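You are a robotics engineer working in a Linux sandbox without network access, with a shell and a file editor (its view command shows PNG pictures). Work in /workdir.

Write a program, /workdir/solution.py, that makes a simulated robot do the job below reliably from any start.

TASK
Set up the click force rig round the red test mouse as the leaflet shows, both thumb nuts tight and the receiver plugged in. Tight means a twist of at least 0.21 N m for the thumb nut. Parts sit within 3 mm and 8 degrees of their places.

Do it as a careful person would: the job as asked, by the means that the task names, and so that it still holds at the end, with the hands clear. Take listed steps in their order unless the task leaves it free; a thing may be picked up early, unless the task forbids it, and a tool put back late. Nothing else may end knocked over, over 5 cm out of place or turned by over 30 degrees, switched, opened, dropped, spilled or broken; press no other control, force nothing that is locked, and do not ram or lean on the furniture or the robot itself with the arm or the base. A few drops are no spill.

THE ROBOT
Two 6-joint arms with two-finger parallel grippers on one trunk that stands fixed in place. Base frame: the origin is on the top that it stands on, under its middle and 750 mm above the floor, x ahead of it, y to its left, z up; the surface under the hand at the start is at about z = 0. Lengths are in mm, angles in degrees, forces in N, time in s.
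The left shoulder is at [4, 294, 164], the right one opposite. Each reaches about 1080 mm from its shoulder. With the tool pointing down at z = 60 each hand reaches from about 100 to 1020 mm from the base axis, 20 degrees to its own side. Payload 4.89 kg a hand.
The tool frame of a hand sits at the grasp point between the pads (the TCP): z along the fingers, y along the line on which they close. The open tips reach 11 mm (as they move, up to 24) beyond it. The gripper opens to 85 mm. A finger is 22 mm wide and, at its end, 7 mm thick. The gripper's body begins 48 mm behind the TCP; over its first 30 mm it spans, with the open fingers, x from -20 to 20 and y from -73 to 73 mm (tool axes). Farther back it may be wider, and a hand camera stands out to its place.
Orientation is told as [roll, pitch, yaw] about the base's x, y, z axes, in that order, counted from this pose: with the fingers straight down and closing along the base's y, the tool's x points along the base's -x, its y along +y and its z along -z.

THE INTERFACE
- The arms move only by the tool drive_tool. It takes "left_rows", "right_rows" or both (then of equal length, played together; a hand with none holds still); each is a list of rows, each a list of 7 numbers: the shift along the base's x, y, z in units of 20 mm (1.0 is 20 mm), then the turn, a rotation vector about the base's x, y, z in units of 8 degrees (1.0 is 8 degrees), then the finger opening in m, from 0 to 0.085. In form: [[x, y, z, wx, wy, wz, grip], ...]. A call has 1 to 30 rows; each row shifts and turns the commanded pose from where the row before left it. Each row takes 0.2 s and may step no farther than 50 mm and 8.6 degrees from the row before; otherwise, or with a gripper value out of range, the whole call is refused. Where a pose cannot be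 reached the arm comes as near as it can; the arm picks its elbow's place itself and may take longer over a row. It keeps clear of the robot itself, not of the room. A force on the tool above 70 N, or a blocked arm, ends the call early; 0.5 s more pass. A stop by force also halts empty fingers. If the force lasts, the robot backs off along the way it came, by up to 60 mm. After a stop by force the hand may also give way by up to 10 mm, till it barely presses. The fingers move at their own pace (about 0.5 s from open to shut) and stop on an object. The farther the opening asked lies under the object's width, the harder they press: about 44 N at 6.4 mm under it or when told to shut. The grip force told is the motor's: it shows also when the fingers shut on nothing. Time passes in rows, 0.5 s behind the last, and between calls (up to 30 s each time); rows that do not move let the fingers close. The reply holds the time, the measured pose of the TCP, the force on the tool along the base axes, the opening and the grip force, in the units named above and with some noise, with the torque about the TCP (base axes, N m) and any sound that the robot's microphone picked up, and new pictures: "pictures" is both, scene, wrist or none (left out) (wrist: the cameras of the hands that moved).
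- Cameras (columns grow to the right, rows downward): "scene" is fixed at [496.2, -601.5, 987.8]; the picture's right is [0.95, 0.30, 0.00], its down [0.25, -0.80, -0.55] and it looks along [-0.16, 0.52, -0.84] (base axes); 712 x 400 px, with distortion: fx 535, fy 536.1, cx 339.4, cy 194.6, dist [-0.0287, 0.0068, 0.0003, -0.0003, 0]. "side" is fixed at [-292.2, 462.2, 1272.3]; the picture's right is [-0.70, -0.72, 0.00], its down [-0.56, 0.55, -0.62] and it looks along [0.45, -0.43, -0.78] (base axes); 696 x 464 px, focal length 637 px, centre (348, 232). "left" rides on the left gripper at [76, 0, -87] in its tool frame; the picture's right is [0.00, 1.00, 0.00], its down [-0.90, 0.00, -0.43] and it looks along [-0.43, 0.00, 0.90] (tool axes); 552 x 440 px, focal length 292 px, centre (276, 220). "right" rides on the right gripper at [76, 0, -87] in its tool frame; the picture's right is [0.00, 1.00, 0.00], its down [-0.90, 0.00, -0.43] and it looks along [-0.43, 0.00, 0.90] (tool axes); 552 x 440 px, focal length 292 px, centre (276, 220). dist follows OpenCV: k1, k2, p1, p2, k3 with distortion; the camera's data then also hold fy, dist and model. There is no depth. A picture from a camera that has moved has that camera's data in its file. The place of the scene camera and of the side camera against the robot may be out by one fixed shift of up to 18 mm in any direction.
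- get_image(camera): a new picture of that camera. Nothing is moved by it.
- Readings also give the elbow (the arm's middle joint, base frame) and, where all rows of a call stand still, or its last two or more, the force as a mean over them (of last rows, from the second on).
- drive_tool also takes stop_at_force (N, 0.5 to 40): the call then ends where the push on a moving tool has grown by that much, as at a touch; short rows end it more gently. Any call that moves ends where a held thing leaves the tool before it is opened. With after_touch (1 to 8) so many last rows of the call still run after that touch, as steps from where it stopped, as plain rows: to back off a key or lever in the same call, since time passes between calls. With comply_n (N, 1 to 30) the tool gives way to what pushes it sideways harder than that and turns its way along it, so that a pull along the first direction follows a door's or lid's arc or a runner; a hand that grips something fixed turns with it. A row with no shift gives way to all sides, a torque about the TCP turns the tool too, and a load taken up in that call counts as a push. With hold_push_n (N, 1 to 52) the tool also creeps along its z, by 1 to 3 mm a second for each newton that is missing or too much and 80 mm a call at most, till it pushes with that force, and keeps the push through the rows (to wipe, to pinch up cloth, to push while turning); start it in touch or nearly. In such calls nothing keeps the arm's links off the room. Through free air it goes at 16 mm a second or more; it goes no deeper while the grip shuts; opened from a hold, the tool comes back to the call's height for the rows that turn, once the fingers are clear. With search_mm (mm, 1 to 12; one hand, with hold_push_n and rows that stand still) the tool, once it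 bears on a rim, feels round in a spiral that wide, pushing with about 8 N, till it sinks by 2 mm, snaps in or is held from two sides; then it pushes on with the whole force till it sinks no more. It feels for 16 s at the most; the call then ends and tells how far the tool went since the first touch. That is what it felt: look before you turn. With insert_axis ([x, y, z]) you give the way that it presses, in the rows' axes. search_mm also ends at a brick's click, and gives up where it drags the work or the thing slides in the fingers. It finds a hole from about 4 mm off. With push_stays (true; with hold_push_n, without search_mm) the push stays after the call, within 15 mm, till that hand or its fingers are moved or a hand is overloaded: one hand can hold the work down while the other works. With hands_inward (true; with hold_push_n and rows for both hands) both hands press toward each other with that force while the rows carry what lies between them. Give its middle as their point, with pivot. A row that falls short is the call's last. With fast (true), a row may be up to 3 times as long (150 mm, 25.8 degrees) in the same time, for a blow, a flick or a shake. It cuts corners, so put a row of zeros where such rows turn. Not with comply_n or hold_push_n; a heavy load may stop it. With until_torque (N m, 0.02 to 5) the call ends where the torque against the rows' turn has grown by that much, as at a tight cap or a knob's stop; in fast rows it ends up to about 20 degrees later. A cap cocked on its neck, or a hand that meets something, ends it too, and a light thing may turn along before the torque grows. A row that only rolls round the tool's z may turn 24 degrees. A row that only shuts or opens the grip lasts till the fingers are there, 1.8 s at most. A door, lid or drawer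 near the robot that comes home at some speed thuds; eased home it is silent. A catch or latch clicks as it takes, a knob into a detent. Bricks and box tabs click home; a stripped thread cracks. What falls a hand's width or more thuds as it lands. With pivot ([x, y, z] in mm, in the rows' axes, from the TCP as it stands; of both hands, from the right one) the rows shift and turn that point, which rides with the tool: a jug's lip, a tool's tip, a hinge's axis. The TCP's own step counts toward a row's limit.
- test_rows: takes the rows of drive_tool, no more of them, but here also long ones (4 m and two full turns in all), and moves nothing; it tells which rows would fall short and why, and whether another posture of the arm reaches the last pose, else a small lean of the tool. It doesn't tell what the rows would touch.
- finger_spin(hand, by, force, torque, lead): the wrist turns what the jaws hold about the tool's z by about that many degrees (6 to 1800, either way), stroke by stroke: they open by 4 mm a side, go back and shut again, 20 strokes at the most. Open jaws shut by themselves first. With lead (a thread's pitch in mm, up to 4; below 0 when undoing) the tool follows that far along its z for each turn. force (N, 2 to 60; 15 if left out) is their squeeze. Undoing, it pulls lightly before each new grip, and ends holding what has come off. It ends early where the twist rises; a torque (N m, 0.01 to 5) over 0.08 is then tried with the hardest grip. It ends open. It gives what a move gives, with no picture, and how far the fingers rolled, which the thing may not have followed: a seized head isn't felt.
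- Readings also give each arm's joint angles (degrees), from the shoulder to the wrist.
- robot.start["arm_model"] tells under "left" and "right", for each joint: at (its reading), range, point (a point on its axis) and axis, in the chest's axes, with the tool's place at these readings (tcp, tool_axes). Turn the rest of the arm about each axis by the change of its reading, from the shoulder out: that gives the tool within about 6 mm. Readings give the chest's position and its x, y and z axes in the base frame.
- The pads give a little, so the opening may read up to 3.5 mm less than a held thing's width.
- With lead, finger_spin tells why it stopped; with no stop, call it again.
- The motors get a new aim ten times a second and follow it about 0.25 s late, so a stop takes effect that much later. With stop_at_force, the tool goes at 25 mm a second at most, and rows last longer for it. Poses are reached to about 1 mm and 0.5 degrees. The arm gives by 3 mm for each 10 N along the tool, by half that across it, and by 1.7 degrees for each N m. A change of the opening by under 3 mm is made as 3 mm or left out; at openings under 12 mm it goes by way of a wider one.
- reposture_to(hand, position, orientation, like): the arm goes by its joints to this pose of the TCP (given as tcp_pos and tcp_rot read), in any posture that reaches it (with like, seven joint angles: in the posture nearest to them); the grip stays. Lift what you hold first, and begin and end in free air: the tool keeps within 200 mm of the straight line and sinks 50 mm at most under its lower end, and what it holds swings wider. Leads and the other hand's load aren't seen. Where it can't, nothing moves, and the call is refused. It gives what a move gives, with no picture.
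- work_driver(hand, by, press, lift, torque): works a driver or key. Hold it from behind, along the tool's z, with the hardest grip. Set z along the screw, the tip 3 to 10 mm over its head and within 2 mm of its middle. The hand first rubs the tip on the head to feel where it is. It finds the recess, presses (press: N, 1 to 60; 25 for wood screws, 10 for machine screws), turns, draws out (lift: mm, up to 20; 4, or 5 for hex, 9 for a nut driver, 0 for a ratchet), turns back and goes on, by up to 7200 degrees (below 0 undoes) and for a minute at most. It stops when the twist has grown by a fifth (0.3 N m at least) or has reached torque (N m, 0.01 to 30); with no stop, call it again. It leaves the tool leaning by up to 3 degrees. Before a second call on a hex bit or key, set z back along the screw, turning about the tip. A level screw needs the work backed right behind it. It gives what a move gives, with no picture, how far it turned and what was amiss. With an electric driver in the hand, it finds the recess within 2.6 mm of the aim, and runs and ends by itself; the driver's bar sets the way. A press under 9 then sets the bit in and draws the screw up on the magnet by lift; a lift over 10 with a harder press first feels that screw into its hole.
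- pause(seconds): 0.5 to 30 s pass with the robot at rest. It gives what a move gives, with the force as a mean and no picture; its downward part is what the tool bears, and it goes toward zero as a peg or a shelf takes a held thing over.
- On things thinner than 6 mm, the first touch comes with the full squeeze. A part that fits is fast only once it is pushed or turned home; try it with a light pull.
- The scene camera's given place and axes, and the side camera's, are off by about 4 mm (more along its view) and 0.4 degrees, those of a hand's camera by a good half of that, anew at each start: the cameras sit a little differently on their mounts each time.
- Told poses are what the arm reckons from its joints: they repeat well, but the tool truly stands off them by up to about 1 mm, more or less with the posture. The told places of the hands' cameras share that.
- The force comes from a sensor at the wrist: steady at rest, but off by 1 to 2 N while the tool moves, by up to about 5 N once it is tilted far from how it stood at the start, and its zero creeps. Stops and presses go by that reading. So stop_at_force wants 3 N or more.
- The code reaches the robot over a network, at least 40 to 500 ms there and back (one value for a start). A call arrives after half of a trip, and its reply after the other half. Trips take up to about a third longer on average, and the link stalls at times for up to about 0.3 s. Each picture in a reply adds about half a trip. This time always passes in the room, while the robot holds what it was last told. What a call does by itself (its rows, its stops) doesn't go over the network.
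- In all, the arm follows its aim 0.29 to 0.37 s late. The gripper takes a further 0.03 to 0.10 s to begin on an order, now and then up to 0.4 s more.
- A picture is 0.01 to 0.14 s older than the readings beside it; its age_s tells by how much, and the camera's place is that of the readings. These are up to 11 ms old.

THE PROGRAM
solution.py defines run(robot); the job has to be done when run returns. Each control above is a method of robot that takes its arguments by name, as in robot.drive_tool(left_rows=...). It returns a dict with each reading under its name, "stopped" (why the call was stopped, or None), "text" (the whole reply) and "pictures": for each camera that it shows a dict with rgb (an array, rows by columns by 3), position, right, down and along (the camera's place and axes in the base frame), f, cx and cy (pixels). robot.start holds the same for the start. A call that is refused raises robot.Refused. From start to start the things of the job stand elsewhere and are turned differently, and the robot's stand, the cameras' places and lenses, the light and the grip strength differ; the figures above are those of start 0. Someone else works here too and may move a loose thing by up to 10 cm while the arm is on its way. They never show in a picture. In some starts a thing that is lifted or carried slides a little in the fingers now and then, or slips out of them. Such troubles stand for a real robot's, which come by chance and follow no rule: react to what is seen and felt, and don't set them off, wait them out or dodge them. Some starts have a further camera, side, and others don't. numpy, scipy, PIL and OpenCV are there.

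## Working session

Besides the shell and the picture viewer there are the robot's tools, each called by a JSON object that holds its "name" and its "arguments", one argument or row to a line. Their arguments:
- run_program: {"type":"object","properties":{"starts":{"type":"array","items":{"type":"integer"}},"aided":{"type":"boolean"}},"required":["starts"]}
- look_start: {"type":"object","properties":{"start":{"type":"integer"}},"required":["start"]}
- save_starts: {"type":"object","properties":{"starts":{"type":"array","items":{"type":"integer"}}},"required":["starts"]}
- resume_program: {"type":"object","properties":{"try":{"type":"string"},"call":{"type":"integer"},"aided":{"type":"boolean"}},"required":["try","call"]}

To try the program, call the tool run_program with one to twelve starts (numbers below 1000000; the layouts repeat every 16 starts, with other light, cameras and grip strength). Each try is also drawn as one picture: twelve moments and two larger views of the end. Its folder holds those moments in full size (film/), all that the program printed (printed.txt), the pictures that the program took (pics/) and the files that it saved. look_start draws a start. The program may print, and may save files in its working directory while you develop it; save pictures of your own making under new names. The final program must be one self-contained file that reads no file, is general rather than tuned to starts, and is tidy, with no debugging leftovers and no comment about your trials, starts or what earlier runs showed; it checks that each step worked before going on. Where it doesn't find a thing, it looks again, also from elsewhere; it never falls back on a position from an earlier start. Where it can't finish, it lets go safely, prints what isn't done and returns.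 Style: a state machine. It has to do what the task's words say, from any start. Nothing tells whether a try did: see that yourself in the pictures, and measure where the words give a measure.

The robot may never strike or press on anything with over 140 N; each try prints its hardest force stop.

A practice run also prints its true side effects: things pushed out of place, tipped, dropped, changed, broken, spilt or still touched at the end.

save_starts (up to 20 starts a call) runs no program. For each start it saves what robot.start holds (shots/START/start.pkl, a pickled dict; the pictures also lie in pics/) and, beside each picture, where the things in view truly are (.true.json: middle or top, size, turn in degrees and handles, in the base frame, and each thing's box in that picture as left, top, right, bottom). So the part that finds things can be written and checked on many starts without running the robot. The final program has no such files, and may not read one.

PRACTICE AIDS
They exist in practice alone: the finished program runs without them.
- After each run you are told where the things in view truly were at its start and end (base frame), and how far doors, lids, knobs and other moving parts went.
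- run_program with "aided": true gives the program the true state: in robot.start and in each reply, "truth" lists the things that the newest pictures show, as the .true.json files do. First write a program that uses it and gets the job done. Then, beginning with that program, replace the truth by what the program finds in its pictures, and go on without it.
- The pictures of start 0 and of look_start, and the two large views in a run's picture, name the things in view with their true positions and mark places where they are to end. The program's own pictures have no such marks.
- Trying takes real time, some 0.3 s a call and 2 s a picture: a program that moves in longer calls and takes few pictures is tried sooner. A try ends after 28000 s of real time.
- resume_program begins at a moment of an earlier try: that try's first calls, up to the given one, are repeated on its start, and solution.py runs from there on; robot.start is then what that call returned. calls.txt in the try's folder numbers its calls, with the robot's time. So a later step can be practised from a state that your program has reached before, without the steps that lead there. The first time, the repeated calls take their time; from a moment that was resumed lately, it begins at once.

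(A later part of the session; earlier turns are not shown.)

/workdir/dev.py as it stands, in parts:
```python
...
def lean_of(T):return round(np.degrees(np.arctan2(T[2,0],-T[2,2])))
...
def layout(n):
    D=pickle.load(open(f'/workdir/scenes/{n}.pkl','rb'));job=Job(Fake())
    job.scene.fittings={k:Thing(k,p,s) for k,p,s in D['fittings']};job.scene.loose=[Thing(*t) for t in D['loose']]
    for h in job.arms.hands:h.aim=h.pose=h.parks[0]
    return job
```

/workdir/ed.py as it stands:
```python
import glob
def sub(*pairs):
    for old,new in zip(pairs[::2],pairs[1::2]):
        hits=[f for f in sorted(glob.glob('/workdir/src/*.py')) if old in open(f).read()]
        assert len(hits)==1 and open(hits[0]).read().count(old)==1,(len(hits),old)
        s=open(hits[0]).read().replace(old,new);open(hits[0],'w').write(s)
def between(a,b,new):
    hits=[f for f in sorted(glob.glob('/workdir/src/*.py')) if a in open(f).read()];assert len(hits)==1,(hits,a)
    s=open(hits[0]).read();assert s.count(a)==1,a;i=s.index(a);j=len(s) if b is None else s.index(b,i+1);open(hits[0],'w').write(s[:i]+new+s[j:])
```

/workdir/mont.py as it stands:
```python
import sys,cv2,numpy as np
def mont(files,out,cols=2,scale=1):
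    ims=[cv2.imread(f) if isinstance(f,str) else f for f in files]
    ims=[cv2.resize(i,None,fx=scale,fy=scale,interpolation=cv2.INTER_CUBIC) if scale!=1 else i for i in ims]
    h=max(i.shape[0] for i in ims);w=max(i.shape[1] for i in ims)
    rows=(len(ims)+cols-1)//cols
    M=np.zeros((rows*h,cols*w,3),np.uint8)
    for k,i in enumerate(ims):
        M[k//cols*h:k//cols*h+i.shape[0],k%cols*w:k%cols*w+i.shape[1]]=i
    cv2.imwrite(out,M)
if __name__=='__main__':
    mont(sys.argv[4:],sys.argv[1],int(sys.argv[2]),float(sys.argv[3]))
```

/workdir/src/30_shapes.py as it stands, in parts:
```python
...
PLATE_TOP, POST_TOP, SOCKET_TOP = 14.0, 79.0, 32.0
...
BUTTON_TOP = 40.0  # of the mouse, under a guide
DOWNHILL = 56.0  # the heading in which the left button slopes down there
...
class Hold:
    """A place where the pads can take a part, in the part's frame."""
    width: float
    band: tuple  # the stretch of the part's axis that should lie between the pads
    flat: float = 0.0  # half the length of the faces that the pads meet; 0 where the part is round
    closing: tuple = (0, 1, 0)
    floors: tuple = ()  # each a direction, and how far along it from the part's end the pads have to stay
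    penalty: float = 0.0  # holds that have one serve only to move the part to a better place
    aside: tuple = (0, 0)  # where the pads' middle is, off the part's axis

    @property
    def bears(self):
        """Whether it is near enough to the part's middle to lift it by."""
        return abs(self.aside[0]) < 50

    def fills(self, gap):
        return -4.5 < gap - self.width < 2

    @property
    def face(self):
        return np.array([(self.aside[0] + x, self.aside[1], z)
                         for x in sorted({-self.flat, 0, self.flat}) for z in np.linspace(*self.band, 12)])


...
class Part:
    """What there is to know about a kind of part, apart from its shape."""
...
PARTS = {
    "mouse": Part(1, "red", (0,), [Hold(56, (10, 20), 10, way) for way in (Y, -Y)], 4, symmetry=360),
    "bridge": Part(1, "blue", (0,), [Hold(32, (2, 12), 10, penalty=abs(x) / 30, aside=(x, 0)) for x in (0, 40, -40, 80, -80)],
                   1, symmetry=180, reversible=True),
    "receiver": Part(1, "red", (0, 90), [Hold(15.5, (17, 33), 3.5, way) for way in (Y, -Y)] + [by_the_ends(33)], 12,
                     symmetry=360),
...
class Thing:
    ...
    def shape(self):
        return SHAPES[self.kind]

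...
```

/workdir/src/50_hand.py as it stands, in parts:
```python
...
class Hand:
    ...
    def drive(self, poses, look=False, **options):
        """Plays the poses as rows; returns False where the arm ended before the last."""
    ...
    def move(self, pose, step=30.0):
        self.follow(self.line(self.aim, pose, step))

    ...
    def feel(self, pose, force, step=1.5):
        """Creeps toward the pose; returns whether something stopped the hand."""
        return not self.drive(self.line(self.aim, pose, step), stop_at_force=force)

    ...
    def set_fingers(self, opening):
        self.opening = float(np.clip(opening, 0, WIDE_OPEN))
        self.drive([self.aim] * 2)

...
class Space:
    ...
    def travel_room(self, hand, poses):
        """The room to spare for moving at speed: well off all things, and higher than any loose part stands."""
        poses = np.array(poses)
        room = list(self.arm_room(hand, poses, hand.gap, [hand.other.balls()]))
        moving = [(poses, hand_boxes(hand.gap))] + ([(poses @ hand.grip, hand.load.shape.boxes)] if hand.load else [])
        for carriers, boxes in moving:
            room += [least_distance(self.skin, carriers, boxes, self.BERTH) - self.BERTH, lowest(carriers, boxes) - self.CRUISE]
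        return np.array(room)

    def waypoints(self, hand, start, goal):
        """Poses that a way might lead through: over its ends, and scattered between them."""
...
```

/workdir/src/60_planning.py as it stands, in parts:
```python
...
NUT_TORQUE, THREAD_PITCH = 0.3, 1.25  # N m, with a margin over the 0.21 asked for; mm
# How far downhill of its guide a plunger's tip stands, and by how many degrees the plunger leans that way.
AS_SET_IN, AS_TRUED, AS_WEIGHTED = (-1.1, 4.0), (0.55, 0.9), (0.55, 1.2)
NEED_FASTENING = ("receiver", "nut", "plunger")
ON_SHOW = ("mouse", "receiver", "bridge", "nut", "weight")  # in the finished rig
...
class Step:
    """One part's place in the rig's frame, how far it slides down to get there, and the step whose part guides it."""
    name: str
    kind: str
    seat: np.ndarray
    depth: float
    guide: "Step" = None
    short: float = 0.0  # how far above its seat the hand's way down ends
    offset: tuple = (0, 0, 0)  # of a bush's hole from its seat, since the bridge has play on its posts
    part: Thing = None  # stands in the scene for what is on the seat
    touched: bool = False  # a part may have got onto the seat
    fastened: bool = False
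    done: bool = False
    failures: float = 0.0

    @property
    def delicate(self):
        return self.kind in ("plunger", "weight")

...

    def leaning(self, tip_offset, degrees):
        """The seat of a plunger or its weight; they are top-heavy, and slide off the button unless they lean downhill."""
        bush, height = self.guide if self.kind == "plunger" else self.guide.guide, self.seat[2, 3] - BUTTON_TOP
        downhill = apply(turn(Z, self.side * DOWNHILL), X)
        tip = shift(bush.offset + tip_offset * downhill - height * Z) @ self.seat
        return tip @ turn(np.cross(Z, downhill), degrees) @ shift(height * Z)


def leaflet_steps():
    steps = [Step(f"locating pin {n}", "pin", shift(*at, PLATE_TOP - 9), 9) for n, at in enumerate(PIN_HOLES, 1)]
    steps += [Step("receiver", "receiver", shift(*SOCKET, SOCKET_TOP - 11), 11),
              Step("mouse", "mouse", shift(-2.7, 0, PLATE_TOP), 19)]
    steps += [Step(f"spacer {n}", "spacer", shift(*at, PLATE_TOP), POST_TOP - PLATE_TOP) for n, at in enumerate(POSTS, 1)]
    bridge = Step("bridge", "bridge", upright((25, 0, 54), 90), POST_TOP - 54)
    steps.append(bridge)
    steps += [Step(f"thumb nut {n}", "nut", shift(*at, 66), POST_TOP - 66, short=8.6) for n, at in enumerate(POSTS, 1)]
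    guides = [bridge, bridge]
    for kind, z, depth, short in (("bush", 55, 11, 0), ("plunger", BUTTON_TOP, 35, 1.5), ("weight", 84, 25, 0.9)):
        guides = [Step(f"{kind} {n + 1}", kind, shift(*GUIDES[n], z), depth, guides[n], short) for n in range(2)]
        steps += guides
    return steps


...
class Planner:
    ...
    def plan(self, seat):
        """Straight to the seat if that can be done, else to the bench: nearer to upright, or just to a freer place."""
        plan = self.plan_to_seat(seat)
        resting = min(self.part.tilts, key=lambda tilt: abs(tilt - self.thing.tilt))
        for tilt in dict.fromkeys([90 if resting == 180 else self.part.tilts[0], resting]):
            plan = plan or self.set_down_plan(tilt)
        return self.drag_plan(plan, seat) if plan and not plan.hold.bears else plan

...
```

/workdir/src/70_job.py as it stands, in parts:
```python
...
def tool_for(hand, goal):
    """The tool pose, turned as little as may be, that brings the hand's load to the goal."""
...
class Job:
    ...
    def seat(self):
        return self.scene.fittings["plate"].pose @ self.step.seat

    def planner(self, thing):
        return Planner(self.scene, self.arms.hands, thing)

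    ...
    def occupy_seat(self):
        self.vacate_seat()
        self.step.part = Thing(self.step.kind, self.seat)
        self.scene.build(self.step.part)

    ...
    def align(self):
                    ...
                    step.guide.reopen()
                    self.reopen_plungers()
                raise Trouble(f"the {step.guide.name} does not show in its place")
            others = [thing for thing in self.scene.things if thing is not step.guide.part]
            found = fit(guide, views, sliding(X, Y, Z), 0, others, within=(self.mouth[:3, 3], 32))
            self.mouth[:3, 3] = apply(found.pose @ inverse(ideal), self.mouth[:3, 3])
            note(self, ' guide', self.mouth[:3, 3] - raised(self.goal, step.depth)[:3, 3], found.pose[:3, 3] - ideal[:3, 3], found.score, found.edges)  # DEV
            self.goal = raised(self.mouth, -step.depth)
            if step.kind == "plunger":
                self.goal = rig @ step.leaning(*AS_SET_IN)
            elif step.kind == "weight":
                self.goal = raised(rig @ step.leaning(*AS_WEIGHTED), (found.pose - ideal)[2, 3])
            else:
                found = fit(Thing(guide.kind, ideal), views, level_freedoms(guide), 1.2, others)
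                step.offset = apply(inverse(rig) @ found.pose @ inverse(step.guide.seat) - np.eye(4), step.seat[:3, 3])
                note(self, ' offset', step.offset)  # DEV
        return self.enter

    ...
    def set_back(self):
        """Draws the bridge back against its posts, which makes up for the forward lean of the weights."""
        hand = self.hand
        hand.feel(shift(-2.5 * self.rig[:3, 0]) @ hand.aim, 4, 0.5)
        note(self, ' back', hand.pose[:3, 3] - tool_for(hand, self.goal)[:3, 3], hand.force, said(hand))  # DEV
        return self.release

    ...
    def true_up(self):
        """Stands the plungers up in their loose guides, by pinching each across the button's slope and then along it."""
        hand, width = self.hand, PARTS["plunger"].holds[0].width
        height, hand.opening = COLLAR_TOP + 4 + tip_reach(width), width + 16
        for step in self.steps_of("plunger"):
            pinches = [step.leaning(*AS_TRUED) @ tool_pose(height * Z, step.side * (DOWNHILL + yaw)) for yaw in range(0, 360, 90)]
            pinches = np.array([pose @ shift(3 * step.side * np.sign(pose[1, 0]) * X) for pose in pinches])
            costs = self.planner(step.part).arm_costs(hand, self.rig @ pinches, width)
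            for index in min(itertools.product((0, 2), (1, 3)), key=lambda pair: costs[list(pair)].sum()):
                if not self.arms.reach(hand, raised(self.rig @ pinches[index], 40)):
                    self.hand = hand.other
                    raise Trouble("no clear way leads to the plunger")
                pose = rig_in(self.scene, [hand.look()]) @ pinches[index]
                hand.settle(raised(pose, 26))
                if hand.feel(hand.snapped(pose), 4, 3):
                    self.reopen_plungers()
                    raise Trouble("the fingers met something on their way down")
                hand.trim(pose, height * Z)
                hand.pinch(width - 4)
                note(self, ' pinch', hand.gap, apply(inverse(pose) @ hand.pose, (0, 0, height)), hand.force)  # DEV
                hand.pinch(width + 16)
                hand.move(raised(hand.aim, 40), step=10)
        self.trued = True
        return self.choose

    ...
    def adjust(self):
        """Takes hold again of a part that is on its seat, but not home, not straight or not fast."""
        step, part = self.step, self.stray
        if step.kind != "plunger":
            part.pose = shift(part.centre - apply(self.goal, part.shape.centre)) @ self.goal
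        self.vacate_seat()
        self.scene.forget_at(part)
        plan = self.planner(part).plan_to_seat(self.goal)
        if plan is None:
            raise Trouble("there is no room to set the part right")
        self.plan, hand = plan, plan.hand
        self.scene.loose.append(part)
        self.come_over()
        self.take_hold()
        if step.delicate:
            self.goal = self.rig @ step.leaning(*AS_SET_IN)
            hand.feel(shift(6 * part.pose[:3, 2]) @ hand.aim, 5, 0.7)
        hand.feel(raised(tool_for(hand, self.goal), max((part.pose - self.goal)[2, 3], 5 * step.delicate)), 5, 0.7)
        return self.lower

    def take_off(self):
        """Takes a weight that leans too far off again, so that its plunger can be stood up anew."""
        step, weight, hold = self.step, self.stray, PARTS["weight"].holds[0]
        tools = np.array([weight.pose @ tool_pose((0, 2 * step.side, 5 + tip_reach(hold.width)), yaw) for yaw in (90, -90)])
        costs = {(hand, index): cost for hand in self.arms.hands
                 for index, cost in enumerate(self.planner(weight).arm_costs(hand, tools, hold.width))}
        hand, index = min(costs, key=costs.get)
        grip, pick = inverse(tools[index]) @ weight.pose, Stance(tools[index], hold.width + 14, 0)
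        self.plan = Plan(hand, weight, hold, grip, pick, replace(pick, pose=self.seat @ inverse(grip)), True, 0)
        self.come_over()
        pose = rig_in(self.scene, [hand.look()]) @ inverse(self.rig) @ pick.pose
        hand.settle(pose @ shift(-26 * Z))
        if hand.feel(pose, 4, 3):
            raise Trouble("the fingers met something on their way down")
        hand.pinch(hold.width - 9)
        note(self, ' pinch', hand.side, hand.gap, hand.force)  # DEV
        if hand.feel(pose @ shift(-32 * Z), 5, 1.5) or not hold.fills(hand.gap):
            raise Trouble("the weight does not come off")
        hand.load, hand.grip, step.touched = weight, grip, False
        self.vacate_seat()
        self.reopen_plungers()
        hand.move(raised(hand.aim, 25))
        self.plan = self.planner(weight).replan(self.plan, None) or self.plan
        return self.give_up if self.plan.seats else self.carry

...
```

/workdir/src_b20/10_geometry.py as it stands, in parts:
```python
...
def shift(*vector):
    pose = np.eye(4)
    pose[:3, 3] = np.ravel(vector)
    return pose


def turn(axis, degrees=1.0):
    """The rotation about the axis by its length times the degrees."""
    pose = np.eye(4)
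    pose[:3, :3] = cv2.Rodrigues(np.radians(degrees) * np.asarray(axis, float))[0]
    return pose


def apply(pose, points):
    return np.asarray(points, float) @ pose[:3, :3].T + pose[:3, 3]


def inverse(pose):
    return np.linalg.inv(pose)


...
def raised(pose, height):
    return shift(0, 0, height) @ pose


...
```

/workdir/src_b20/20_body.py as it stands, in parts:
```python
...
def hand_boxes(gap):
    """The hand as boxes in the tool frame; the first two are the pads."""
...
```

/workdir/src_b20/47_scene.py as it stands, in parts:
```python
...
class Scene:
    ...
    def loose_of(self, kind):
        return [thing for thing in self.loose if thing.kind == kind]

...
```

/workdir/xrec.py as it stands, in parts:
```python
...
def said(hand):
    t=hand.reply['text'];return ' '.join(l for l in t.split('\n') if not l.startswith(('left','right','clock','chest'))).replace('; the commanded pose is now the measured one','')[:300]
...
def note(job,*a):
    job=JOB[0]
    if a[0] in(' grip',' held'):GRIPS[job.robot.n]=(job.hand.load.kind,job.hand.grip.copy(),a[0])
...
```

```bash
cd /workdir && export OMP_NUM_THREADS=1 && cp -r src src_b25 && grep -n "BUTTON_TOP\|DOWNHILL\|COLLAR_TOP =" src/30_shapes.py | head; python - <<'E'
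from ed import *
sub('''        moving = [(poses, hand_boxes(hand.gap))] + ([(poses @ hand.grip, hand.load.shape.boxes)] if hand.load else [])
''','''        moving = [(poses, hand_boxes(hand.gap))]
        if hand.load:
            moving.append((poses @ hand.grip, hand.load.shape.boxes))
        elif abs(hand.opening - hand.gap) > 3:
            moving = [(poses, np.vstack([hand_boxes(hand.gap), hand_boxes(hand.opening)]))]
''',
'''    aside: tuple = (0, 0)  # where the pads' middle is, off the part's axis

    @property
    def bears(self):
        """Whether it is near enough to the part's middle to lift it by."""
        return abs(self.aside[0]) < 50
''','''    aside: tuple = (0, 0)  # where the pads' middle is, off the part's axis
    bears: bool = True  # whether the part can be lifted by it, and not just dragged
''',
'''    "mouse": Part(1, "red", (0,), [Hold(56, (10, 20), 10, way) for way in (Y, -Y)], 4, symmetry=360),
    "bridge": Part(1, "blue", (0,), [Hold(32, (2, 12), 10, penalty=abs(x) / 30, aside=(x, 0)) for x in (0, 40, -40, 80, -80)],
                   1, symmetry=180, reversible=True),
''','''    "mouse": Part(1, "red", (0,), [Hold(56, (8, 14), 10, way) for way in (Y, -Y)]
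                  + [Hold(56, (17, 21), 10, way, penalty=3.0, bears=False) for way in (Y, -Y)], 4, symmetry=360),
    "bridge": Part(1, "blue", (0,), [Hold(32, (2, 12), 10, penalty=abs(x) / 30, aside=(x, 0), bears=abs(x) < 50)
                                     for x in (0, 40, -40, 80, -80)], 1, symmetry=180, reversible=True),
''',
'''        """Draws the bridge back against its posts, which makes up for the forward lean of the weights."""
        hand = self.hand
        hand.feel(shift(-2.5 * self.rig[:3, 0]) @ hand.aim, 4, 0.5)
        note(self, ' back', hand.pose[:3, 3] - tool_for(hand, self.goal)[:3, 3], hand.force, said(hand))  # DEV
''','''        """Centres the bridge by rocking it back against its posts; that also makes up for the weights' forward lean."""
        hand, (ahead, aside, _) = self.hand, self.rig[:3, :3].T
        hand.feel(shift(-2.5 * ahead) @ hand.aim, 4, 0.5)
        note(self, ' back', hand.pose[:3, 3] - tool_for(hand, self.goal)[:3, 3], hand.force)  # DEV
        touching = hand.aim
        hand.drive([shift(sway * aside - 3 * ahead) @ touching for sway in np.repeat((0, 3, -3, 2, -2, 1, -1, 0), 3)])
        note(self, ' rocked', hand.pose[:3, 3] - tool_for(hand, self.goal)[:3, 3], hand.force, hand.gap)  # DEV
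        hand.set_fingers(self.plan.put.opening)
        hand.move(touching)
''',
'''# How far downhill of its guide a plunger's tip stands, and by how many degrees the plunger leans that way.
AS_SET_IN, AS_TRUED, AS_WEIGHTED = (-1.1, 4.0), (0.55, 0.9), (0.55, 1.2)
''','''GUIDE_PLAY = 1.1  # how far a plunger gets from its guide's axis with its bush against the wall of the bridge's hole
''',
'''    def leaning(self, tip_offset, degrees):
        """The seat of a plunger or its weight; they are top-heavy, and slide off the button unless they lean downhill."""
        bush, height = self.guide if self.kind == "plunger" else self.guide.guide, self.seat[2, 3] - BUTTON_TOP
        downhill = apply(turn(Z, self.side * DOWNHILL), X)
        tip = shift(bush.offset + tip_offset * downhill - height * Z) @ self.seat
        return tip @ turn(np.cross(Z, downhill), degrees) @ shift(height * Z)
''','''    def leaning(self, at_tip, at_bush):
        """A plunger's seat, moved so far downhill; being top-heavy, it slides off the button unless it leans that way."""
        downhill = apply(turn(Z, self.side * DOWNHILL), X)
        lean = turn(np.cross(Z, downhill), np.degrees((at_bush - at_tip) / (BUSH_TOP - BUTTON_TOP)))
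        return shift(self.guide.offset + at_tip * downhill) @ self.seat @ lean

    @property
    def as_set_in(self):
        return self.leaning(-GUIDE_PLAY, GUIDE_PLAY + 0.3)

    @property
    def as_trued(self):
        return self.leaning(self.footing, GUIDE_PLAY + 0.15)

    @property
    def as_weighted(self):
        return self.leaning(self.footing, GUIDE_PLAY)
''',
'''    part: Thing = None  # stands in the scene for what is on the seat
''','''    footing: float = 0.7  # how far downhill a plunger's tip is to stand: the farther, the less its weight leans out
    part: Thing = None  # stands in the scene for what is on the seat
''',
'("weight", 84, 25, 0.9)','("weight", 84, 25, 1.1)',
'''            if step.kind == "plunger":
                self.goal = rig @ step.leaning(*AS_SET_IN)
''','''            if step.kind == "plunger":
                self.goal = rig @ step.as_set_in
''',
'''self.goal = raised(rig @ step.leaning(*AS_WEIGHTED), (found.pose - ideal)[2, 3])''',
'''self.goal = raised(rig @ step.guide.as_weighted, (found.pose - ideal)[2, 3]) @ inverse(step.guide.seat) @ step.seat''',
'step.leaning(*AS_TRUED)','step.as_trued',
'self.rig @ step.leaning(*AS_SET_IN)','self.rig @ step.as_set_in',
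'''        step, weight, hold = self.step, self.stray, PARTS["weight"].holds[0]
''','''        step, weight, hold = self.step, self.stray, PARTS["weight"].holds[0]
        if self.trued:
            leans_out = step.side * apply(inverse(self.goal), weight.centre)[1] > 0
            step.guide.footing = np.clip(step.guide.footing + (0.15 if leans_out else -0.15), 0.4, 1.0)
            note(self, ' footing', step.guide.footing)  # DEV
''')
E
grep -n "PLATE_TOP, .*=" src/30_shapes.py
```

```text
91:BUTTON_TOP = 40.0  # of the mouse, under a guide
92:DOWNHILL = 56.0  # the heading in which the left button slopes down there
93:COLLAR_TOP = 44.3  # over a plunger's tip
84:PLATE_TOP, POST_TOP, SOCKET_TOP = 14.0, 79.0, 32.0
```

```bash
cd /workdir && export OMP_NUM_THREADS=1 && python - <<'E'
from ed import *
sub('PLATE_TOP, POST_TOP, SOCKET_TOP = 14.0, 79.0, 32.0','PLATE_TOP, POST_TOP, SOCKET_TOP, BUSH_TOP = 14.0, 79.0, 32.0, 75.0')
E
cat > p2.py <<'E'
from dev import *
for n in range(16):
    job=layout(n);job.step=job.steps[5];t=time.time()
    for s in job.steps[:5]:
        job.step=s;job.occupy_seat()
    job.scene.loose=[t for t in job.scene.loose if t.kind not in('pin','receiver')]
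    job.step=job.steps[5]
    th=job.scene.loose_of('mouse')[0];p=job.planner(th).plan(job.seat)
    print(n,p and (p.hand.side,p.grip[:3,3],p.seats,p.hold.bears,round(p.cost,1),lean_of(p.pick.pose),p.pick.opening,p.put.opening,p.put.pose[:3,3]-p.pick.pose[:3,3]),round(time.time()-t,1))
E
python p2.py; cat src/40_vision.py | sed -n 1,265p
```

```text
0 ('left', array([ 0. ,  0. , 26.5]), True, True, np.float64(1.8), 0, np.float64(70.0), np.float64(66.0), array([ -58.68, -165.19,   14.  ])) 0.1
1 ('left', array([-6.  ,  0.  , 32.03]), True, True, np.float64(9.7), 30, np.float64(70.0), np.float64(66.0), array([ -41.43, -153.79,   14.  ])) 0.9
2 ('left', array([ 0. ,  0. , 26.5]), True, True, np.float64(1.6), 0, np.float64(70.0), np.float64(66.0), array([-105.09, -215.41,   14.  ])) 0.1
3 ('right', array([-7.47,  0.  , 32.4 ]), True, True, np.float64(13.2), 36, np.float64(61.0), np.float64(66.0), array([ -28.57, -150.46,   14.  ])) 0.8
4 ('left', array([-0. ,  0. , 26.5]), True, True, np.float64(1.7), 0, np.float64(70.0), np.float64(66.0), array([-207.16, -321.62,   14.  ])) 0.1
5 ('left', array([ 0. ,  0. , 26.5]), True, True, np.float64(1.4), 0, np.float64(70.0), np.float64(66.0), array([ -67.58, -196.13,   14.  ])) 0.1
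6 ('right', array([ 0. ,  0. , 26.5]), True, True, np.float64(3.8), 0, np.float64(70.0), np.float64(66.0), array([  33.99, -433.57,   14.  ])) 0.1
7 ('right', array([ 0. ,  0. , 26.5]), True, True, np.float64(3.5), 0, np.float64(70.0), np.float64(66.0), array([ 130.62, -424.34,   14.  ])) 0.1
8 ('left', array([ 0. ,  0. , 26.5]), True, True, np.float64(1.7), 0, np.float64(70.0), np.float64(66.0), array([-148.85, -280.28,   14.  ])) 0.1
9 ('left', array([ 0. ,  0. , 26.5]), True, True, np.float64(1.4), 0, np.float64(70.0), np.float64(66.0), array([ -57.48, -201.35,   14.  ])) 0.1
10 ('right', array([ 0. ,  0. , 26.5]), True, True, np.float64(1.7), 0, np.float64(70.0), np.float64(66.0), array([197.55,  70.88,  14.  ])) 0.1
11 ('left', array([-2.85,  0.  , 28.13]), True, True, np.float64(4.5), 15, np.float64(70.0), np.float64(66.0), array([180.05, -38.89,  14.  ])) 0.2
12 ('left', array([ 0.,  0., 28.]), True, True, np.float64(3.1), 0, np.float64(70.0), np.float64(66.0), array([ -58.96, -190.82,   14.  ])) 0.1
13 ('left', array([ 0. ,  0. , 26.5]), True, True, np.float64(1.7), 0, np.float64(70.0), np.float64(66.0), array([ -90.56, -199.28,   14.  ])) 0.1
14 ('right', array([-2.85,  0.  , 28.13]), True, True, np.float64(4.3), 15, np.float64(70.0), np.float64(66.0), array([ 165.28, -102.9 ,   14.  ])) 0.2
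15 ('left', array([ 0. ,  0. , 26.5]), True, True, np.float64(1.6), 0, np.float64(70.0), np.float64(66.0), array([ -57.4 , -212.74,   14.  ])) 0.1
# ---------------------------------------------------------------------------- fitting shapes to pictures

@dataclass
class Camera:
    """What has been learnt about a hand's camera: how it sits off its told place, and its colour cast."""
    mount_error: np.ndarray = field(default_factory=lambda: np.zeros(6))
    offsets: list = field(default_factory=list)
    tints: list = field(default_factory=list)


class View:
    """A picture of a hand's camera, with the part of it that the robot leaves clear."""

    def __init__(self, picture, camera, tcp, gap, robot_balls=()):
        self.focal, self.middle = float(picture["f"]), np.array([picture["cx"], picture["cy"]]) - 0.5
        image = cv2.GaussianBlur(picture["rgb"].astype(np.float32), (0, 0), 0.6) + 6
        if len(camera.tints) < 5:
            camera.tints.append(np.median((image / image.mean(axis=2, keepdims=True))[:260:4, ::4], axis=(0, 1)))
        self.image = image / np.median(camera.tints, axis=0)
        told = shift(picture["position"])
        told[:3, :3] = Rotation.from_matrix(np.array([picture[key] for key in ("right", "down", "along")]).T).as_matrix()
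        camera.offsets.append((told @ inverse(CAMERA_MOUNT))[:3, 3] - tcp)
        self.tool = shift(-np.median(camera.offsets, axis=0)) @ told @ inverse(CAMERA_MOUNT)
        self.gap, self.robot_balls = gap, robot_balls
        self.place(camera.mount_error)
        self.mask_robot()

    def place(self, mount_error):
        """Sets the camera's pose, in the frame of the arm's own readings."""
        self.pose = self.tool @ CAMERA_MOUNT @ shift(mount_error[:3]) @ turn(mount_error[3:])
        self.eye = self.pose[:3, 3]

    def mask_robot(self):
        clear = np.ones(self.image.shape[:2], np.uint8)
        for low, high in hand_boxes(self.gap)[:-2]:
            self.fill(clear, apply(self.tool, box_corners(np.maximum(low, (-99, -99, -100)), high)), 0)
        for *centre, radius in self.robot_balls:
            if self.depth(centre) > radius + 20:
                across = np.linalg.svd([centre - self.eye])[2][1:]
                self.fill(clear, centre + circle(1.15 * radius, count=12)[:, :2] @ across, 0)
        self.clear = cv2.erode(clear, np.ones((3, 3), np.uint8), borderValue=0)

    def moved_with_hand(self, other):
        """This picture as if taken from where the other was, which is right for what the hand holds."""
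        view = copy.copy(self)
        view.tool, view.pose, view.eye = other.tool, other.pose, other.eye
        return view

    def depth(self, points):
        return (np.asarray(points) - self.eye) @ self.pose[:3, 2]

    def scale(self, point):
        """Pixels for each mm at the point."""
        return self.focal / max(self.depth(point), 20.0)

    def project(self, points):
        local = (np.asarray(points) - self.eye) @ self.pose[:3, :3]
        return local[..., :2] / np.maximum(local[..., 2:], 5.0) * self.focal + self.middle

    def on_level(self, pixels, z):
        """Where the pixels' rays meet a level plane."""
        flat = (np.asarray(pixels, float) - self.middle) / self.focal
        rays = flat @ self.pose[:3, :2].T + self.pose[:3, 2]
        return self.eye + rays * (z - self.eye[2]) / np.minimum(rays[..., 2:], -1e-3)

    def shows(self, pixels):
        rows, columns = self.clear.shape
        at = np.clip(np.round(pixels), 0, (columns - 1, rows - 1)).astype(int)
        return self.clear[at[..., 1], at[..., 0]] > 0

    def overlooks(self, point, radius=0.0):
        """Whether the place lies in the picture, near and steeply enough under the camera to be made out."""
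        ray, reach = np.subtract(point, self.eye), self.middle + radius * self.scale(point)
        return np.linalg.norm(ray) < min(520, -1.6 * ray[2]) and (np.abs(self.project(point) - self.middle) < reach).all()

    def covers(self, things, pixel):
        return hidden(self.eye, self.on_level([pixel], -50.0), things)[0]

    def fill(self, canvas, points, value):
        hull = cv2.convexHull(np.round(self.project(points)).astype(np.int32))
        cv2.fillConvexPoly(canvas, hull, value)

    def cover(self, solids, margin=0):
        """The pixels that these convex solids, each given by its points, take up."""
        canvas = np.zeros_like(self.clear)
        for points in solids:
            self.fill(canvas, points, 1)
        return (cv2.dilate(canvas, np.ones((2 * margin + 1,) * 2, np.uint8)) if margin else canvas).view(bool)

    def silhouette(self, things, margin=0):
        return self.cover([apply(thing.pose, piece.points) for thing in things for piece in thing.shape.pieces], margin)

    def painted_share(self, thing, others=()):
        """How much of a part's visible surface shows its paint, as a share (up to 1) of what is to be expected."""
        rows, columns = np.nonzero(self.silhouette([thing]) & self.clear.view(bool))
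        pixels = np.c_[columns, rows][::len(rows) // 300 + 1]
        if len(pixels) and others:
            rays, back = self.on_level(pixels, self.eye[2] - 1), inverse(thing.pose)
            depths = np.min([piece.entry(apply(back, self.eye), apply(back, rays)) for piece in thing.shape.pieces], axis=0)
            hit = np.isfinite(depths)
            pixels = pixels[hit][~hidden(self.eye, self.eye + (rays[hit] - self.eye) * depths[hit, None], others)]
        shown = self.paints[PARTS[thing.kind].paint][pixels[:, 1], pixels[:, 0]]
        return min(1.0, np.count_nonzero(shown) / (len(shown) + 1) / (0.12 if thing.kind == "pin" else 0.3))

    def sample(self, pixels):
        return cv2.remap(self.image, pixels.astype(np.float32), None, cv2.INTER_CUBIC, borderMode=cv2.BORDER_REPLICATE)

    def paints(self):
        """For each paint, how strongly (0 to 4) each pixel shows it."""
        hue, saturation, _ = cv2.split(cv2.cvtColor(self.image.astype(np.float32) / 255, cv2.COLOR_RGB2HSV))
        light = np.log(self.image.mean(axis=2))
        window = np.ones((int(36 * self.focal / (self.eye[2] - 20)) | 1,) * 2, np.uint8)
        grey, vivid = saturation < 0.3, np.digitize(saturation, (0.38,))
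        usual = cv2.medianBlur((light * 40).astype(np.uint8), min(2 * len(window) + 1, 201)) / 40
        bright = cv2.morphologyEx(light, cv2.MORPH_TOPHAT, window)
        maps = {"white": grey * (bright > 0.22) * (1 + np.digitize(np.minimum(bright, light - usual + 0.08), (0.22, 0.45, 0.8))),
                "black": grey * np.digitize(cv2.morphologyEx(light, cv2.MORPH_BLACKHAT, window), (0.3, 0.6, 1.0))}
        for paint, middle, spread in (("red", -3, 13), ("orange", 20, 10), ("brass", 45, 15), ("blue", 218, 20)):
            maps[paint] = (np.abs(wrapped(hue - middle)) < spread) * (saturation > 0.48 if paint == "blue" else vivid)
        return {paint: (strength * self.clear).astype(np.uint8) for paint, strength in maps.items()}


def in_line(eye, thing, other, margin):
    """Whether the other thing may hide some of the thing from the eye."""
    sight, offset = thing.centre - eye, other.centre - eye
    share = np.clip(offset @ sight / (sight @ sight), 0, 1)
    return np.linalg.norm(offset - share * sight) < other.shape.radius + thing.shape.radius + margin


def hidden(eye, points, things):
    covered = np.zeros(len(points), bool)
    directions = unit(points - eye)
    for thing in things:
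        to_centre = thing.centre - eye
        if (to_centre @ to_centre - (directions @ to_centre) ** 2 < thing.shape.radius ** 2).any():
            back = inverse(thing.pose)
            for piece in thing.shape.pieces:
                covered |= piece.entry(apply(back, eye), apply(back, points)) < 0.985
    return covered


def along_loop(points, pixels):
    """Points a few pixels apart on a closed outline, and its outward normals in the picture."""
    sides = np.roll(pixels, -1, axis=0) - pixels
    lengths = np.linalg.norm(sides, axis=1) + 1e-9
    ends = np.cumsum(lengths)
    count = int(np.clip(min(ends[-1] / 2, 70 + ends[-1] / 10), 8, 500))
    marks = (np.arange(count) + 0.5) * ends[-1] / count
    side = np.searchsorted(ends, marks)
    share = (1 - (ends[side] - marks) / lengths[side])[:, None]
    normals = unit(sides[side, ::-1] * (1, -1))
    normals *= np.sign((normals * (pixels[side] - pixels.mean(0))).sum(1, keepdims=True))
    return points[side] * (1 - share) + points[(side + 1) % len(points)] * share, normals


class Outline:
    """The edges that a thing should show in a view, and the edges that the picture has near them."""
    PITCH = 0.5

    def __init__(self, thing, view, others=(), within=None):
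        eye = apply(inverse(thing.pose), view.eye)
        loops = [(None, paint, rim) for paint, rim, facing in thing.shape.marks if unit(eye - rim[0]) @ facing > 0.3]
        for piece in thing.shape.pieces:
            if piece.paint:
                pixels = view.project(apply(thing.pose, piece.points)).astype(np.float32)
                loops.append((piece, piece.paint, piece.points[cv2.convexHull(pixels, returnPoints=False).ravel()]))
        points, normals, paints = [], [], []
        shaded = np.linalg.norm(thing.centre - view.tool[:3, 3]) < 45
        for owner, paint, loop in loops:
            spots, outward = along_loop(loop, view.project(apply(thing.pose, loop)))
            seen = np.ones(len(spots), bool)
            for piece in thing.shape.pieces:
                if piece is not owner:
                    seen &= piece.entry(eye, spots) > (9.0 if piece.paint == paint else 0.995)
            points.append(spots[seen])
            normals.append(outward[seen])
            paints += ["steel" if shaded and paint in ("white", "cream") else paint] * int(seen.sum())
        points = apply(thing.pose, np.vstack(points))
        seen = view.shows(view.project(points))
        seen[seen] = ~hidden(view.eye, points[seen], others)
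        if within is not None:
            seen &= np.linalg.norm(points - within[0], axis=1) < within[1]
        self.view, self.share = view, seen.mean()
        self.points, self.normals, self.paints = points[seen], np.vstack(normals)[seen], np.array(paints)[seen]
        self.pixels = view.project(self.points)

    def scan(self, span):
        """Offsets and strengths (0 to 1) of the picture's edges along each normal."""
        steps = np.arange(-int(span / self.PITCH) - 3, int(span / self.PITCH) + 4) * self.PITCH
        colours = self.view.sample(self.pixels[:, None] + steps[:, None] * self.normals[:, None])
        level = np.einsum("nsc,nc->ns", colours, np.array([CONTRAST[paint] for paint in self.paints]))
        drop = level[:, :-4] - level[:, 4:]
        drop = np.where((self.paints == "steel")[:, None], np.maximum(drop, -0.7 * drop), drop)
        before, peak, after = drop[:, :-2], drop[:, 1:-1], drop[:, 2:]
        is_edge = (peak > before) & (peak >= after) & (peak > 0)
        offsets = steps[3:-3] + is_edge * self.PITCH * (before - after) / np.minimum(2 * (before + after - 2 * peak), -1e-6)
        contrast = peak / (colours[:, 3:-3].mean(axis=2) + 15)
        return offsets, is_edge * contrast ** 2 / (contrast ** 2 + 0.07 ** 2)

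    def slopes(self, freedoms, pivot):
        """Pixels that each edge moves outward for a unit of each freedom."""
        moved = [self.points + free[:3] + np.cross(np.radians(free[3:]), self.points - pivot) for free in freedoms]
        return ((self.view.project(moved) - self.pixels) * self.normals).sum(axis=2).T


def sliding(*directions):
    return [np.r_[direction, 0, 0, 0] for direction in directions]


def turning(thing, *axes):
    """Turns of the size that move the thing's ends by 1 mm."""
    return [np.r_[0, 0, 0, np.degrees(axis / thing.shape.radius)] for axis in axes]


@dataclass
class Fit:
    pose: np.ndarray
    score: float = 0.0
    share: float = 0.0
    edges: int = 0


def best_shift(slopes, strengths, reach, scale):
    """The step on a grid that lays the outline on the most edges, and that grid's pitch in pixels."""
    count = int(min(np.ceil(reach * scale), {1: 30, 2: 14, 3: 7}.get(slopes.shape[1], 2)))
    grid = np.array(list(itertools.product(np.linspace(-reach, reach, 2 * count + 1), repeat=slopes.shape[1])))
    pitch = max(reach * scale / count, 1.0)
    width = 0.8 * pitch / Outline.PITCH
    votes = np.minimum(cv2.GaussianBlur(strengths, (6 * int(width) + 7, 1), width) * width * 2.5, 1.0)
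    columns = np.clip(np.round(grid @ slopes.T / Outline.PITCH).astype(int) + votes.shape[1] // 2, 0, votes.shape[1] - 1)
    tally = votes[np.arange(len(votes)), columns].mean(axis=1) - 0.02 * (grid ** 2).sum(axis=1) / reach ** 2
    return grid[tally.argmax()], pitch


def fit(thing, views, freedoms, reach, others=(), within=None, stiffness=0.3, riders=()):
    """Moves the thing and its riders along the freedoms, by up to the reach, till their outlines lie on the pictures' edges."""
    pose, freedoms = thing.pose, np.array(freedoms)
    in_front = {each: [other for other in others if other is not each and any(in_line(view.eye, each, other, reach) for view in views)]
                for each in (thing, *riders)}
    for search in [reach, reach / 3, 0.0] if reach > 4 else [reach, 0.0]:
        trial = Thing(thing.kind, pose)
        outlines = [Outline(Thing(each.kind, pose @ inverse(thing.pose) @ each.pose), view, in_front[each], within)
                    for each in in_front for view in views]
        outlines = [outline for outline in outlines if len(outline.points) >= 6]
        if not outlines:
            return Fit(pose)
        scale = max(outline.view.scale(outline.points.mean(axis=0)) for outline in outlines)
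        scans = [outline.scan(1.8 * search * scale + 4) for outline in outlines]
        offsets, strengths = (np.vstack(parts) for parts in zip(*scans))
        slopes = np.vstack([outline.slopes(freedoms, trial.centre) for outline in outlines])
        step, slack = best_shift(slopes, strengths, search, scale) if search else (np.zeros(len(freedoms)), 1.0)
        for tolerance in np.geomspace(1.2 * slack, 0.55 + 0.12 * scale, 6):
            pull = strengths * np.exp(-0.5 * ((offsets - (slopes @ step)[:, None]) / tolerance) ** 2)
            weights, wanted = pull.max(axis=1), offsets[np.arange(len(pull)), pull.argmax(axis=1)]
            weighted = slopes.T * weights
            step = np.linalg.solve(weighted @ slopes + stiffness * np.eye(len(step)), weighted @ wanted)
        move = step @ freedoms
        pose = shift(trial.centre + move[:3]) @ turn(move[3:]) @ shift(-trial.centre) @ pose
    weights = (strengths * np.exp(-0.5 * ((offsets - (slopes @ step)[:, None]) / (0.45 + 0.27 * scale)) ** 2)).max(axis=1)
    telltale = np.isin(np.concatenate([outline.paints for outline in outlines]), ("hole", "wheel", "black"))
    score = 0.8 * weights.mean() + 0.2 * weights[telltale if telltale.sum() > 3 else slice(None)].mean()
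    return Fit(pose, float(score), max(outline.share for outline in outlines), len(weights))
```

```bash
cd /workdir && export OMP_NUM_THREADS=1 && cat > p3.py <<'E'
from dev import *
for n in map(int,sys.argv[1:]):
    job=layout(n);out=[];t=time.time()
    for s in job.steps:
        job.step=s
        for k in range(4):
            p=None
            for th in sorted(job.scene.loose_of(s.kind),key=lambda t:-t.score):
                p=job.planner(th).plan(job.seat)
                if p:break
            if not p:out.append(s.name+' NONE');break
            if p.pick.cost>3 or not p.seats or p.put.cost>4:out.append('%s%s %.1f/%.1f/%.1f l%d m%.1f'%(s.name[-8:],'' if p.seats else '(down)' if p.hold.bears else '(drag)',p.pick.cost,p.put.cost,p.cost,lean_of(p.pick.pose),(p.pick.opening-p.hold.width)/2))
            job.scene.loose.remove(th)
            if p.seats:job.occupy_seat();break
            job.scene.loose.append(Thing(s.kind,p.put.pose@p.grip))
    print(n,round(time.time()-t),'; '.join(out))
E
(python p3.py 0 1 2 3 4 5 6 7 > a.txt &  python p3.py 8 9 10 11 12 13 14 15 > b.txt; wait); cat a.txt b.txt
```

```text
0 5 lunger 1(down) 0.4/0.2/2.2 l0 m7.0
1 6 bridge(drag) 1.0/0.5/11.4 l50 m7.0
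2 7 mb nut 2(down) 0.9/0.3/4.3 l36 m7.0; lunger 1(down) 0.4/0.3/2.0 l0 m7.0
3 4 mouse 5.8/0.3/13.2 l36 m2.5
4 2 
5 5 lunger 2(down) 0.3/0.3/2.3 l0 m7.0
6 9 mb nut 1(down) 2.2/0.4/6.4 l45 m7.0; mb nut 2(down) 0.7/0.3/3.8 l30 m7.0; lunger 1(down) 0.8/0.3/2.3 l0 m7.0
7 6 mb nut 2(down) 0.7/0.3/4.2 l36 m7.0; lunger 2 3.9/0.5/11.4 l41 m4.5
8 12 mb nut 1(down) 0.5/0.4/3.6 l30 m7.0; lunger 1(down) 1.8/0.4/7.2 l0 m7.0; lunger 2(down) 0.3/0.6/2.5 l0 m7.0
9 6 lunger 1(down) 0.4/0.4/2.1 l0 m7.0; lunger 2(down) 0.6/0.4/2.2 l0 m7.0
10 8 mb nut 2(down) 0.8/0.3/2.8 l15 m7.0; bush 2(down) 0.5/0.8/8.3 l50 m7.0; bush 2(down) 0.7/0.5/5.3 l50 m7.0; lunger 1(down) 0.5/0.3/2.1 l0 m7.0
11 8 bush 2(down) 1.9/0.5/9.3 l50 m7.0; bush 2(down) 0.4/0.5/5.2 l50 m7.0; lunger 2(down) 0.6/0.3/2.7 l0 m7.0
12 5 lunger 2(down) 1.0/0.4/3.1 l0 m7.0
13 4 lunger 2(down) 0.3/0.3/1.6 l0 m7.0
14 3 
15 5 lunger 1(down) 1.2/0.5/3.5 l15 m7.0
```

```bash
cd /workdir && cat src/10_geometry.py && sed -n 1,94p src/30_shapes.py
```

```text
"""Sets up the click force rig round the red test mouse, in the order of its leaflet.

Lengths are in mm, angles in degrees, forces in N. A pose is a 4 x 4 matrix in the base frame.
"""
import copy
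import functools
import itertools
from dataclasses import dataclass, field, replace

import cv2
import numpy as np
from scipy.ndimage import value_indices
from scipy.optimize import least_squares
from scipy.sparse.csgraph import dijkstra
from scipy.spatial import ConvexHull, cKDTree
from scipy.spatial.transform import Rotation

# ---------------------------------------------------------------------------- geometry

X, Y, Z = np.eye(3)


class Trouble(Exception):
    """A step did not work out as planned."""


def shift(*vector):
    pose = np.eye(4)
    pose[:3, 3] = np.ravel(vector)
    return pose


def turn(axis, degrees=1.0):
    """The rotation about the axis by its length times the degrees."""
    pose = np.eye(4)
    pose[:3, :3] = cv2.Rodrigues(np.radians(degrees) * np.asarray(axis, float))[0]
    return pose


def apply(pose, points):
    return np.asarray(points, float) @ pose[:3, :3].T + pose[:3, 3]


def inverse(pose):
    return np.linalg.inv(pose)


def unit(vectors):
    return vectors / (np.linalg.norm(vectors, axis=-1, keepdims=True) + 1e-12)


def heading(vector):
    return float(np.degrees(np.arctan2(vector[1], vector[0])))


def wrapped(degrees, period=360.0):
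    return (degrees + period / 2) % period - period / 2


def rotation_between(start, end):
    """The rotation vector, in degrees and base axes, that turns one pose into the other."""
    return Rotation.from_matrix(end[:3, :3] @ start[:3, :3].T).as_rotvec(degrees=True)


def mean_pose(poses):
    mean = np.mean(poses, axis=0)
    mean[:3, :3] = Rotation.from_matrix(np.array(poses)[:, :3, :3]).mean().as_matrix()
    return mean


def distance(first, second):
    return float(np.linalg.norm(first[:3, 3] - second[:3, 3]))


def raised(pose, height):
    return shift(0, 0, height) @ pose


def upright(point, yaw=0.0):
    return shift(point) @ turn(Z, yaw)


def tool_pose(point, yaw=0.0, lean=0.0):
    """The tool pointing down; a positive lean raises its camera's side."""
    return upright(point, yaw) @ turn(Y, 180.0 + lean)


def box_corners(low, high):
    return np.array(list(itertools.product(*zip(low, high))), float)


def circle(radius, z=0.0, centre=(0.0, 0.0), count=32):
    angles = np.arange(count) * 2 * np.pi / count
    return np.c_[centre[0] + radius * np.cos(angles), centre[1] + radius * np.sin(angles), np.full(count, z)]


def rectangle(half_x, half_y, z, centre=(0.0, 0.0)):
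    return np.array([[centre[0] + a * half_x, centre[1] + b * half_y, z]
                     for a, b in ((1, 1), (-1, 1), (-1, -1), (1, -1))], float)


# ---------------------------------------------------------------------------- shapes of the things

# For each paint, the direction in RGB in which it stands out from what lies round it.
CONTRAST = {
    "white": (0.33, 0.33, 0.33), "steel": (0.33, 0.33, 0.33), "cream": (1.5, 1.5, -2.0), "black": (-0.33, -0.33, -0.33),
    "slate": (-0.9, -0.3, 0.4), "hole": (-0.33, -0.33, -0.33), "red": (0.6, -0.4, -0.2),
    "orange": (0.5, 0.0, -0.5), "brass": (0.4, 0.2, -0.6), "blue": (-0.6, 0.0, 0.5), "wheel": (-0.6, 0.4, 0.2),
}


class Piece:
    """A convex solid in one paint; one with no paint only hides and obstructs."""

    def __init__(self, paint, points):
        hull = ConvexHull(points)
        self.paint, self.points = paint, np.asarray(points, float)[hull.vertices]
        self.planes = np.unique(hull.equations.round(4), axis=0)
        self.centre = (self.points.min(0) + self.points.max(0)) / 2
        self.radius = np.linalg.norm(self.points - self.centre, axis=1).max()

    def entry(self, eye, points):
        """Where each ray from the eye enters the solid: 1 at its point, infinite for a miss."""
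        rays, entry = points - eye, np.full(len(points), np.inf)
        to_centre = self.centre - eye
        near = to_centre @ to_centre - (unit(rays) @ to_centre) ** 2 < self.radius ** 2
        if near.any():
            slope = rays[near] @ self.planes[:, :3].T
            share = -(self.planes[:, :3] @ eye + self.planes[:, 3]) / np.where(slope == 0, 1e-9, slope)
            enter, leave = np.where(slope < 0, share, 0).max(1), np.where(slope >= 0, share, np.inf).min(1)
            entry[near] = np.where(enter < leave, enter, np.inf)
        return entry

    def skin(self):
        """Points that cover the surface."""
        low, high = self.points.min(0), self.points.max(0)
        pitch = np.clip(self.radius / 12, 1.5, 6.0)
        ticks = [np.linspace(a, b, int((b - a) / pitch) + 2) for a, b in zip(low, high)]
        grid = np.stack(np.meshgrid(*ticks), axis=-1).reshape(-1, 3)
        heights = grid @ self.planes[:, :3].T + self.planes[:, 3]
        height, face = heights.max(1), heights.argmax(1)
        shell = (height < 0.01) & (height > -0.9 * pitch)
        return np.vstack([self.points[::3], (grid - height[:, None] * self.planes[face, :3])[shell]])


class Shape:
    """Convex pieces, and flat marks on them: each a paint, an outline and the way that it faces."""

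    def __init__(self, pieces, marks=()):
        self.pieces, self.marks = pieces, marks
        self.points = np.vstack([piece.points for piece in pieces])
        self.skin = np.vstack([piece.skin() for piece in pieces])
        self.centre = (self.points.min(0) + self.points.max(0)) / 2
        self.radius = np.linalg.norm(self.points - self.centre, axis=1).max()
        self.height = self.points[:, 2].max()
        self.boxes = np.array([[piece.points.min(0), piece.points.max(0)] for piece in pieces])


def lathed(paint, profile, centre=(0.0, 0.0)):
    return Piece(paint, np.vstack([circle(radius, z, centre) for z, radius in profile]))


def block(paint, half_x, half_y, bottom, top, centre=(0.0, 0.0)):
    return Piece(paint, np.vstack([rectangle(half_x, half_y, z, centre) for z in (bottom, top)]))


def hole(radius, z, centre=(0.0, 0.0)):
    return "hole", circle(radius, z, centre), Z


def bore(radius, top, centre=(0.0, 0.0)):
    return [hole(radius, top, centre), ("hole", circle(radius, 0.0, centre), -Z)]


def mouse_layers(layers):
    """Rounded outlines, each given by its height, rear, front and half width."""
    along, across = circle(1.0, count=48)[:, :2].T
    along, across = np.sign(along) * np.abs(along) ** 0.68, np.sign(across) * np.abs(across) ** 0.68
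    across *= 1 - 0.024 * along
    return np.vstack([np.c_[(front + rear + along * (front - rear)) / 2, across * half, np.full(48, z)]
                      for z, rear, front, half in layers])


# The rig's frame lies on the table under the middle of the plate, x toward the posts.
PLATE_TOP, POST_TOP, SOCKET_TOP, BUSH_TOP = 14.0, 79.0, 32.0, 75.0
PIN_HOLES = [(41.45, 26.42), (41.45, -26.42), (-47.8, 27.87), (-47.8, -27.87)]
POSTS = [(25.0, 78.0), (25.0, -78.0)]
GUIDES = [(25.0, 14.5), (25.0, -14.5)]
SOCKET = (-38.0, -78.0)
LETTERING = [rectangle(7, 45, PLATE_TOP, (-71, 25)), rectangle(7, 14, SOCKET_TOP, (-54, -78))]
BENCH_DEPTH = 205.0  # how far the bench is free behind the leaflet's lower edge
BUTTON_TOP = 40.0  # of the mouse, under a guide
DOWNHILL = 56.0  # the heading in which the left button slopes down there
COLLAR_TOP = 44.3  # over a plunger's tip
HOLDER_FLOOR = 9.0
```

```bash
cd /workdir && for d in 019_start24 018_start14 019_start23 018_start1; do echo == $d; grep -n -A3 -B3 -E "no longer where|did not close" runs/$d/notes.txt | grep -E "plan|TROUBLE|seen|shut" | cut -c1-170 | head -16; done; grep TROUBLE runs/017_start1/notes.txt | cut -c1-150
```

```text
== 019_start24
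340-767  shut 0.0 6 [-0.15 -0.25  0.26] [-0.4   0.85  0.38] 25.3
341:767 TROUBLE the fingers did not close on the part
352-791  shut 0.0 6 [-0.75  0.18 -0.61] [-0.14  1.08  0.25] 26.0
353:791 TROUBLE the fingers did not close on the part
364-814  shut 0.0 6 [-0.07 -0.66 -0.74] [0.16 0.57 0.16] 26.1
365:814 TROUBLE the fingers did not close on the part
376-838  shut 0.0 6 [-0.3   0.44  0.38] [0.05 0.88 0.72] 26.2
377:838 TROUBLE the fingers did not close on the part
== 018_start14
498-944  plan left [304.63 159.69   7.86] [316.43 127.15  27.51] [35.27  0.   64.09] True 5.65 20.0
499:946 TROUBLE the part is no longer where it was seen
505-1001  plan left [306.09 167.58   7.86] [308.47 161.62  28.31] [-27.63   0.    26.02] False 3.21 20.0
506:1003 TROUBLE the part is no longer where it was seen
512-1054  plan right [306.38 165.21   7.86] [308.78 159.26  28.31] [27.63  0.   26.02] False 3.18 20.0
513:1057 TROUBLE the part is no longer where it was seen
== 019_start23
434-610  plan left [180.78 -19.72   9.  ] [180.78 -19.72  27.  ] [ 0.  0. 27.] True 1.11 36.0
435:612 TROUBLE the part is no longer where it was seen
439-615  plan left [197.32  36.23   9.  ] [197.32  36.23  27.  ] [ 0.  0. 27.] True 0.88 36.0
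440:617 TROUBLE the part is no longer where it was seen
== 018_start1
742-1243  plan left [ 352.   -143.32   24.8 ] [ 346.45 -143.73   45.57] [ 0.  -9.  21.5] False 7.61 32.0
743:1245 TROUBLE the part is no longer where it was seen
749-1278  plan right [ 352.52 -142.     24.8 ] [ 346.98 -142.56   45.57] [-0.  -9.  21.5] False 7.56 32.0
750:1280 TROUBLE the part is no longer where it was seen
756-1315  plan left [ 351.56 -143.21   24.8 ] [ 346.02 -143.7    45.57] [ 0.  -9.  21.5] False 8.27 32.0
757:1317 TROUBLE the part is no longer where it was seen
248 TROUBLE the right arm stopped on its way: stopped in row 5 (right hand): the held thing left the tool; the commanded pose is now the measured one
258 TROUBLE the right arm stopped on its way: stopped in row 5 (right hand): the held thing left the tool; the commanded pose is now the measured one
```

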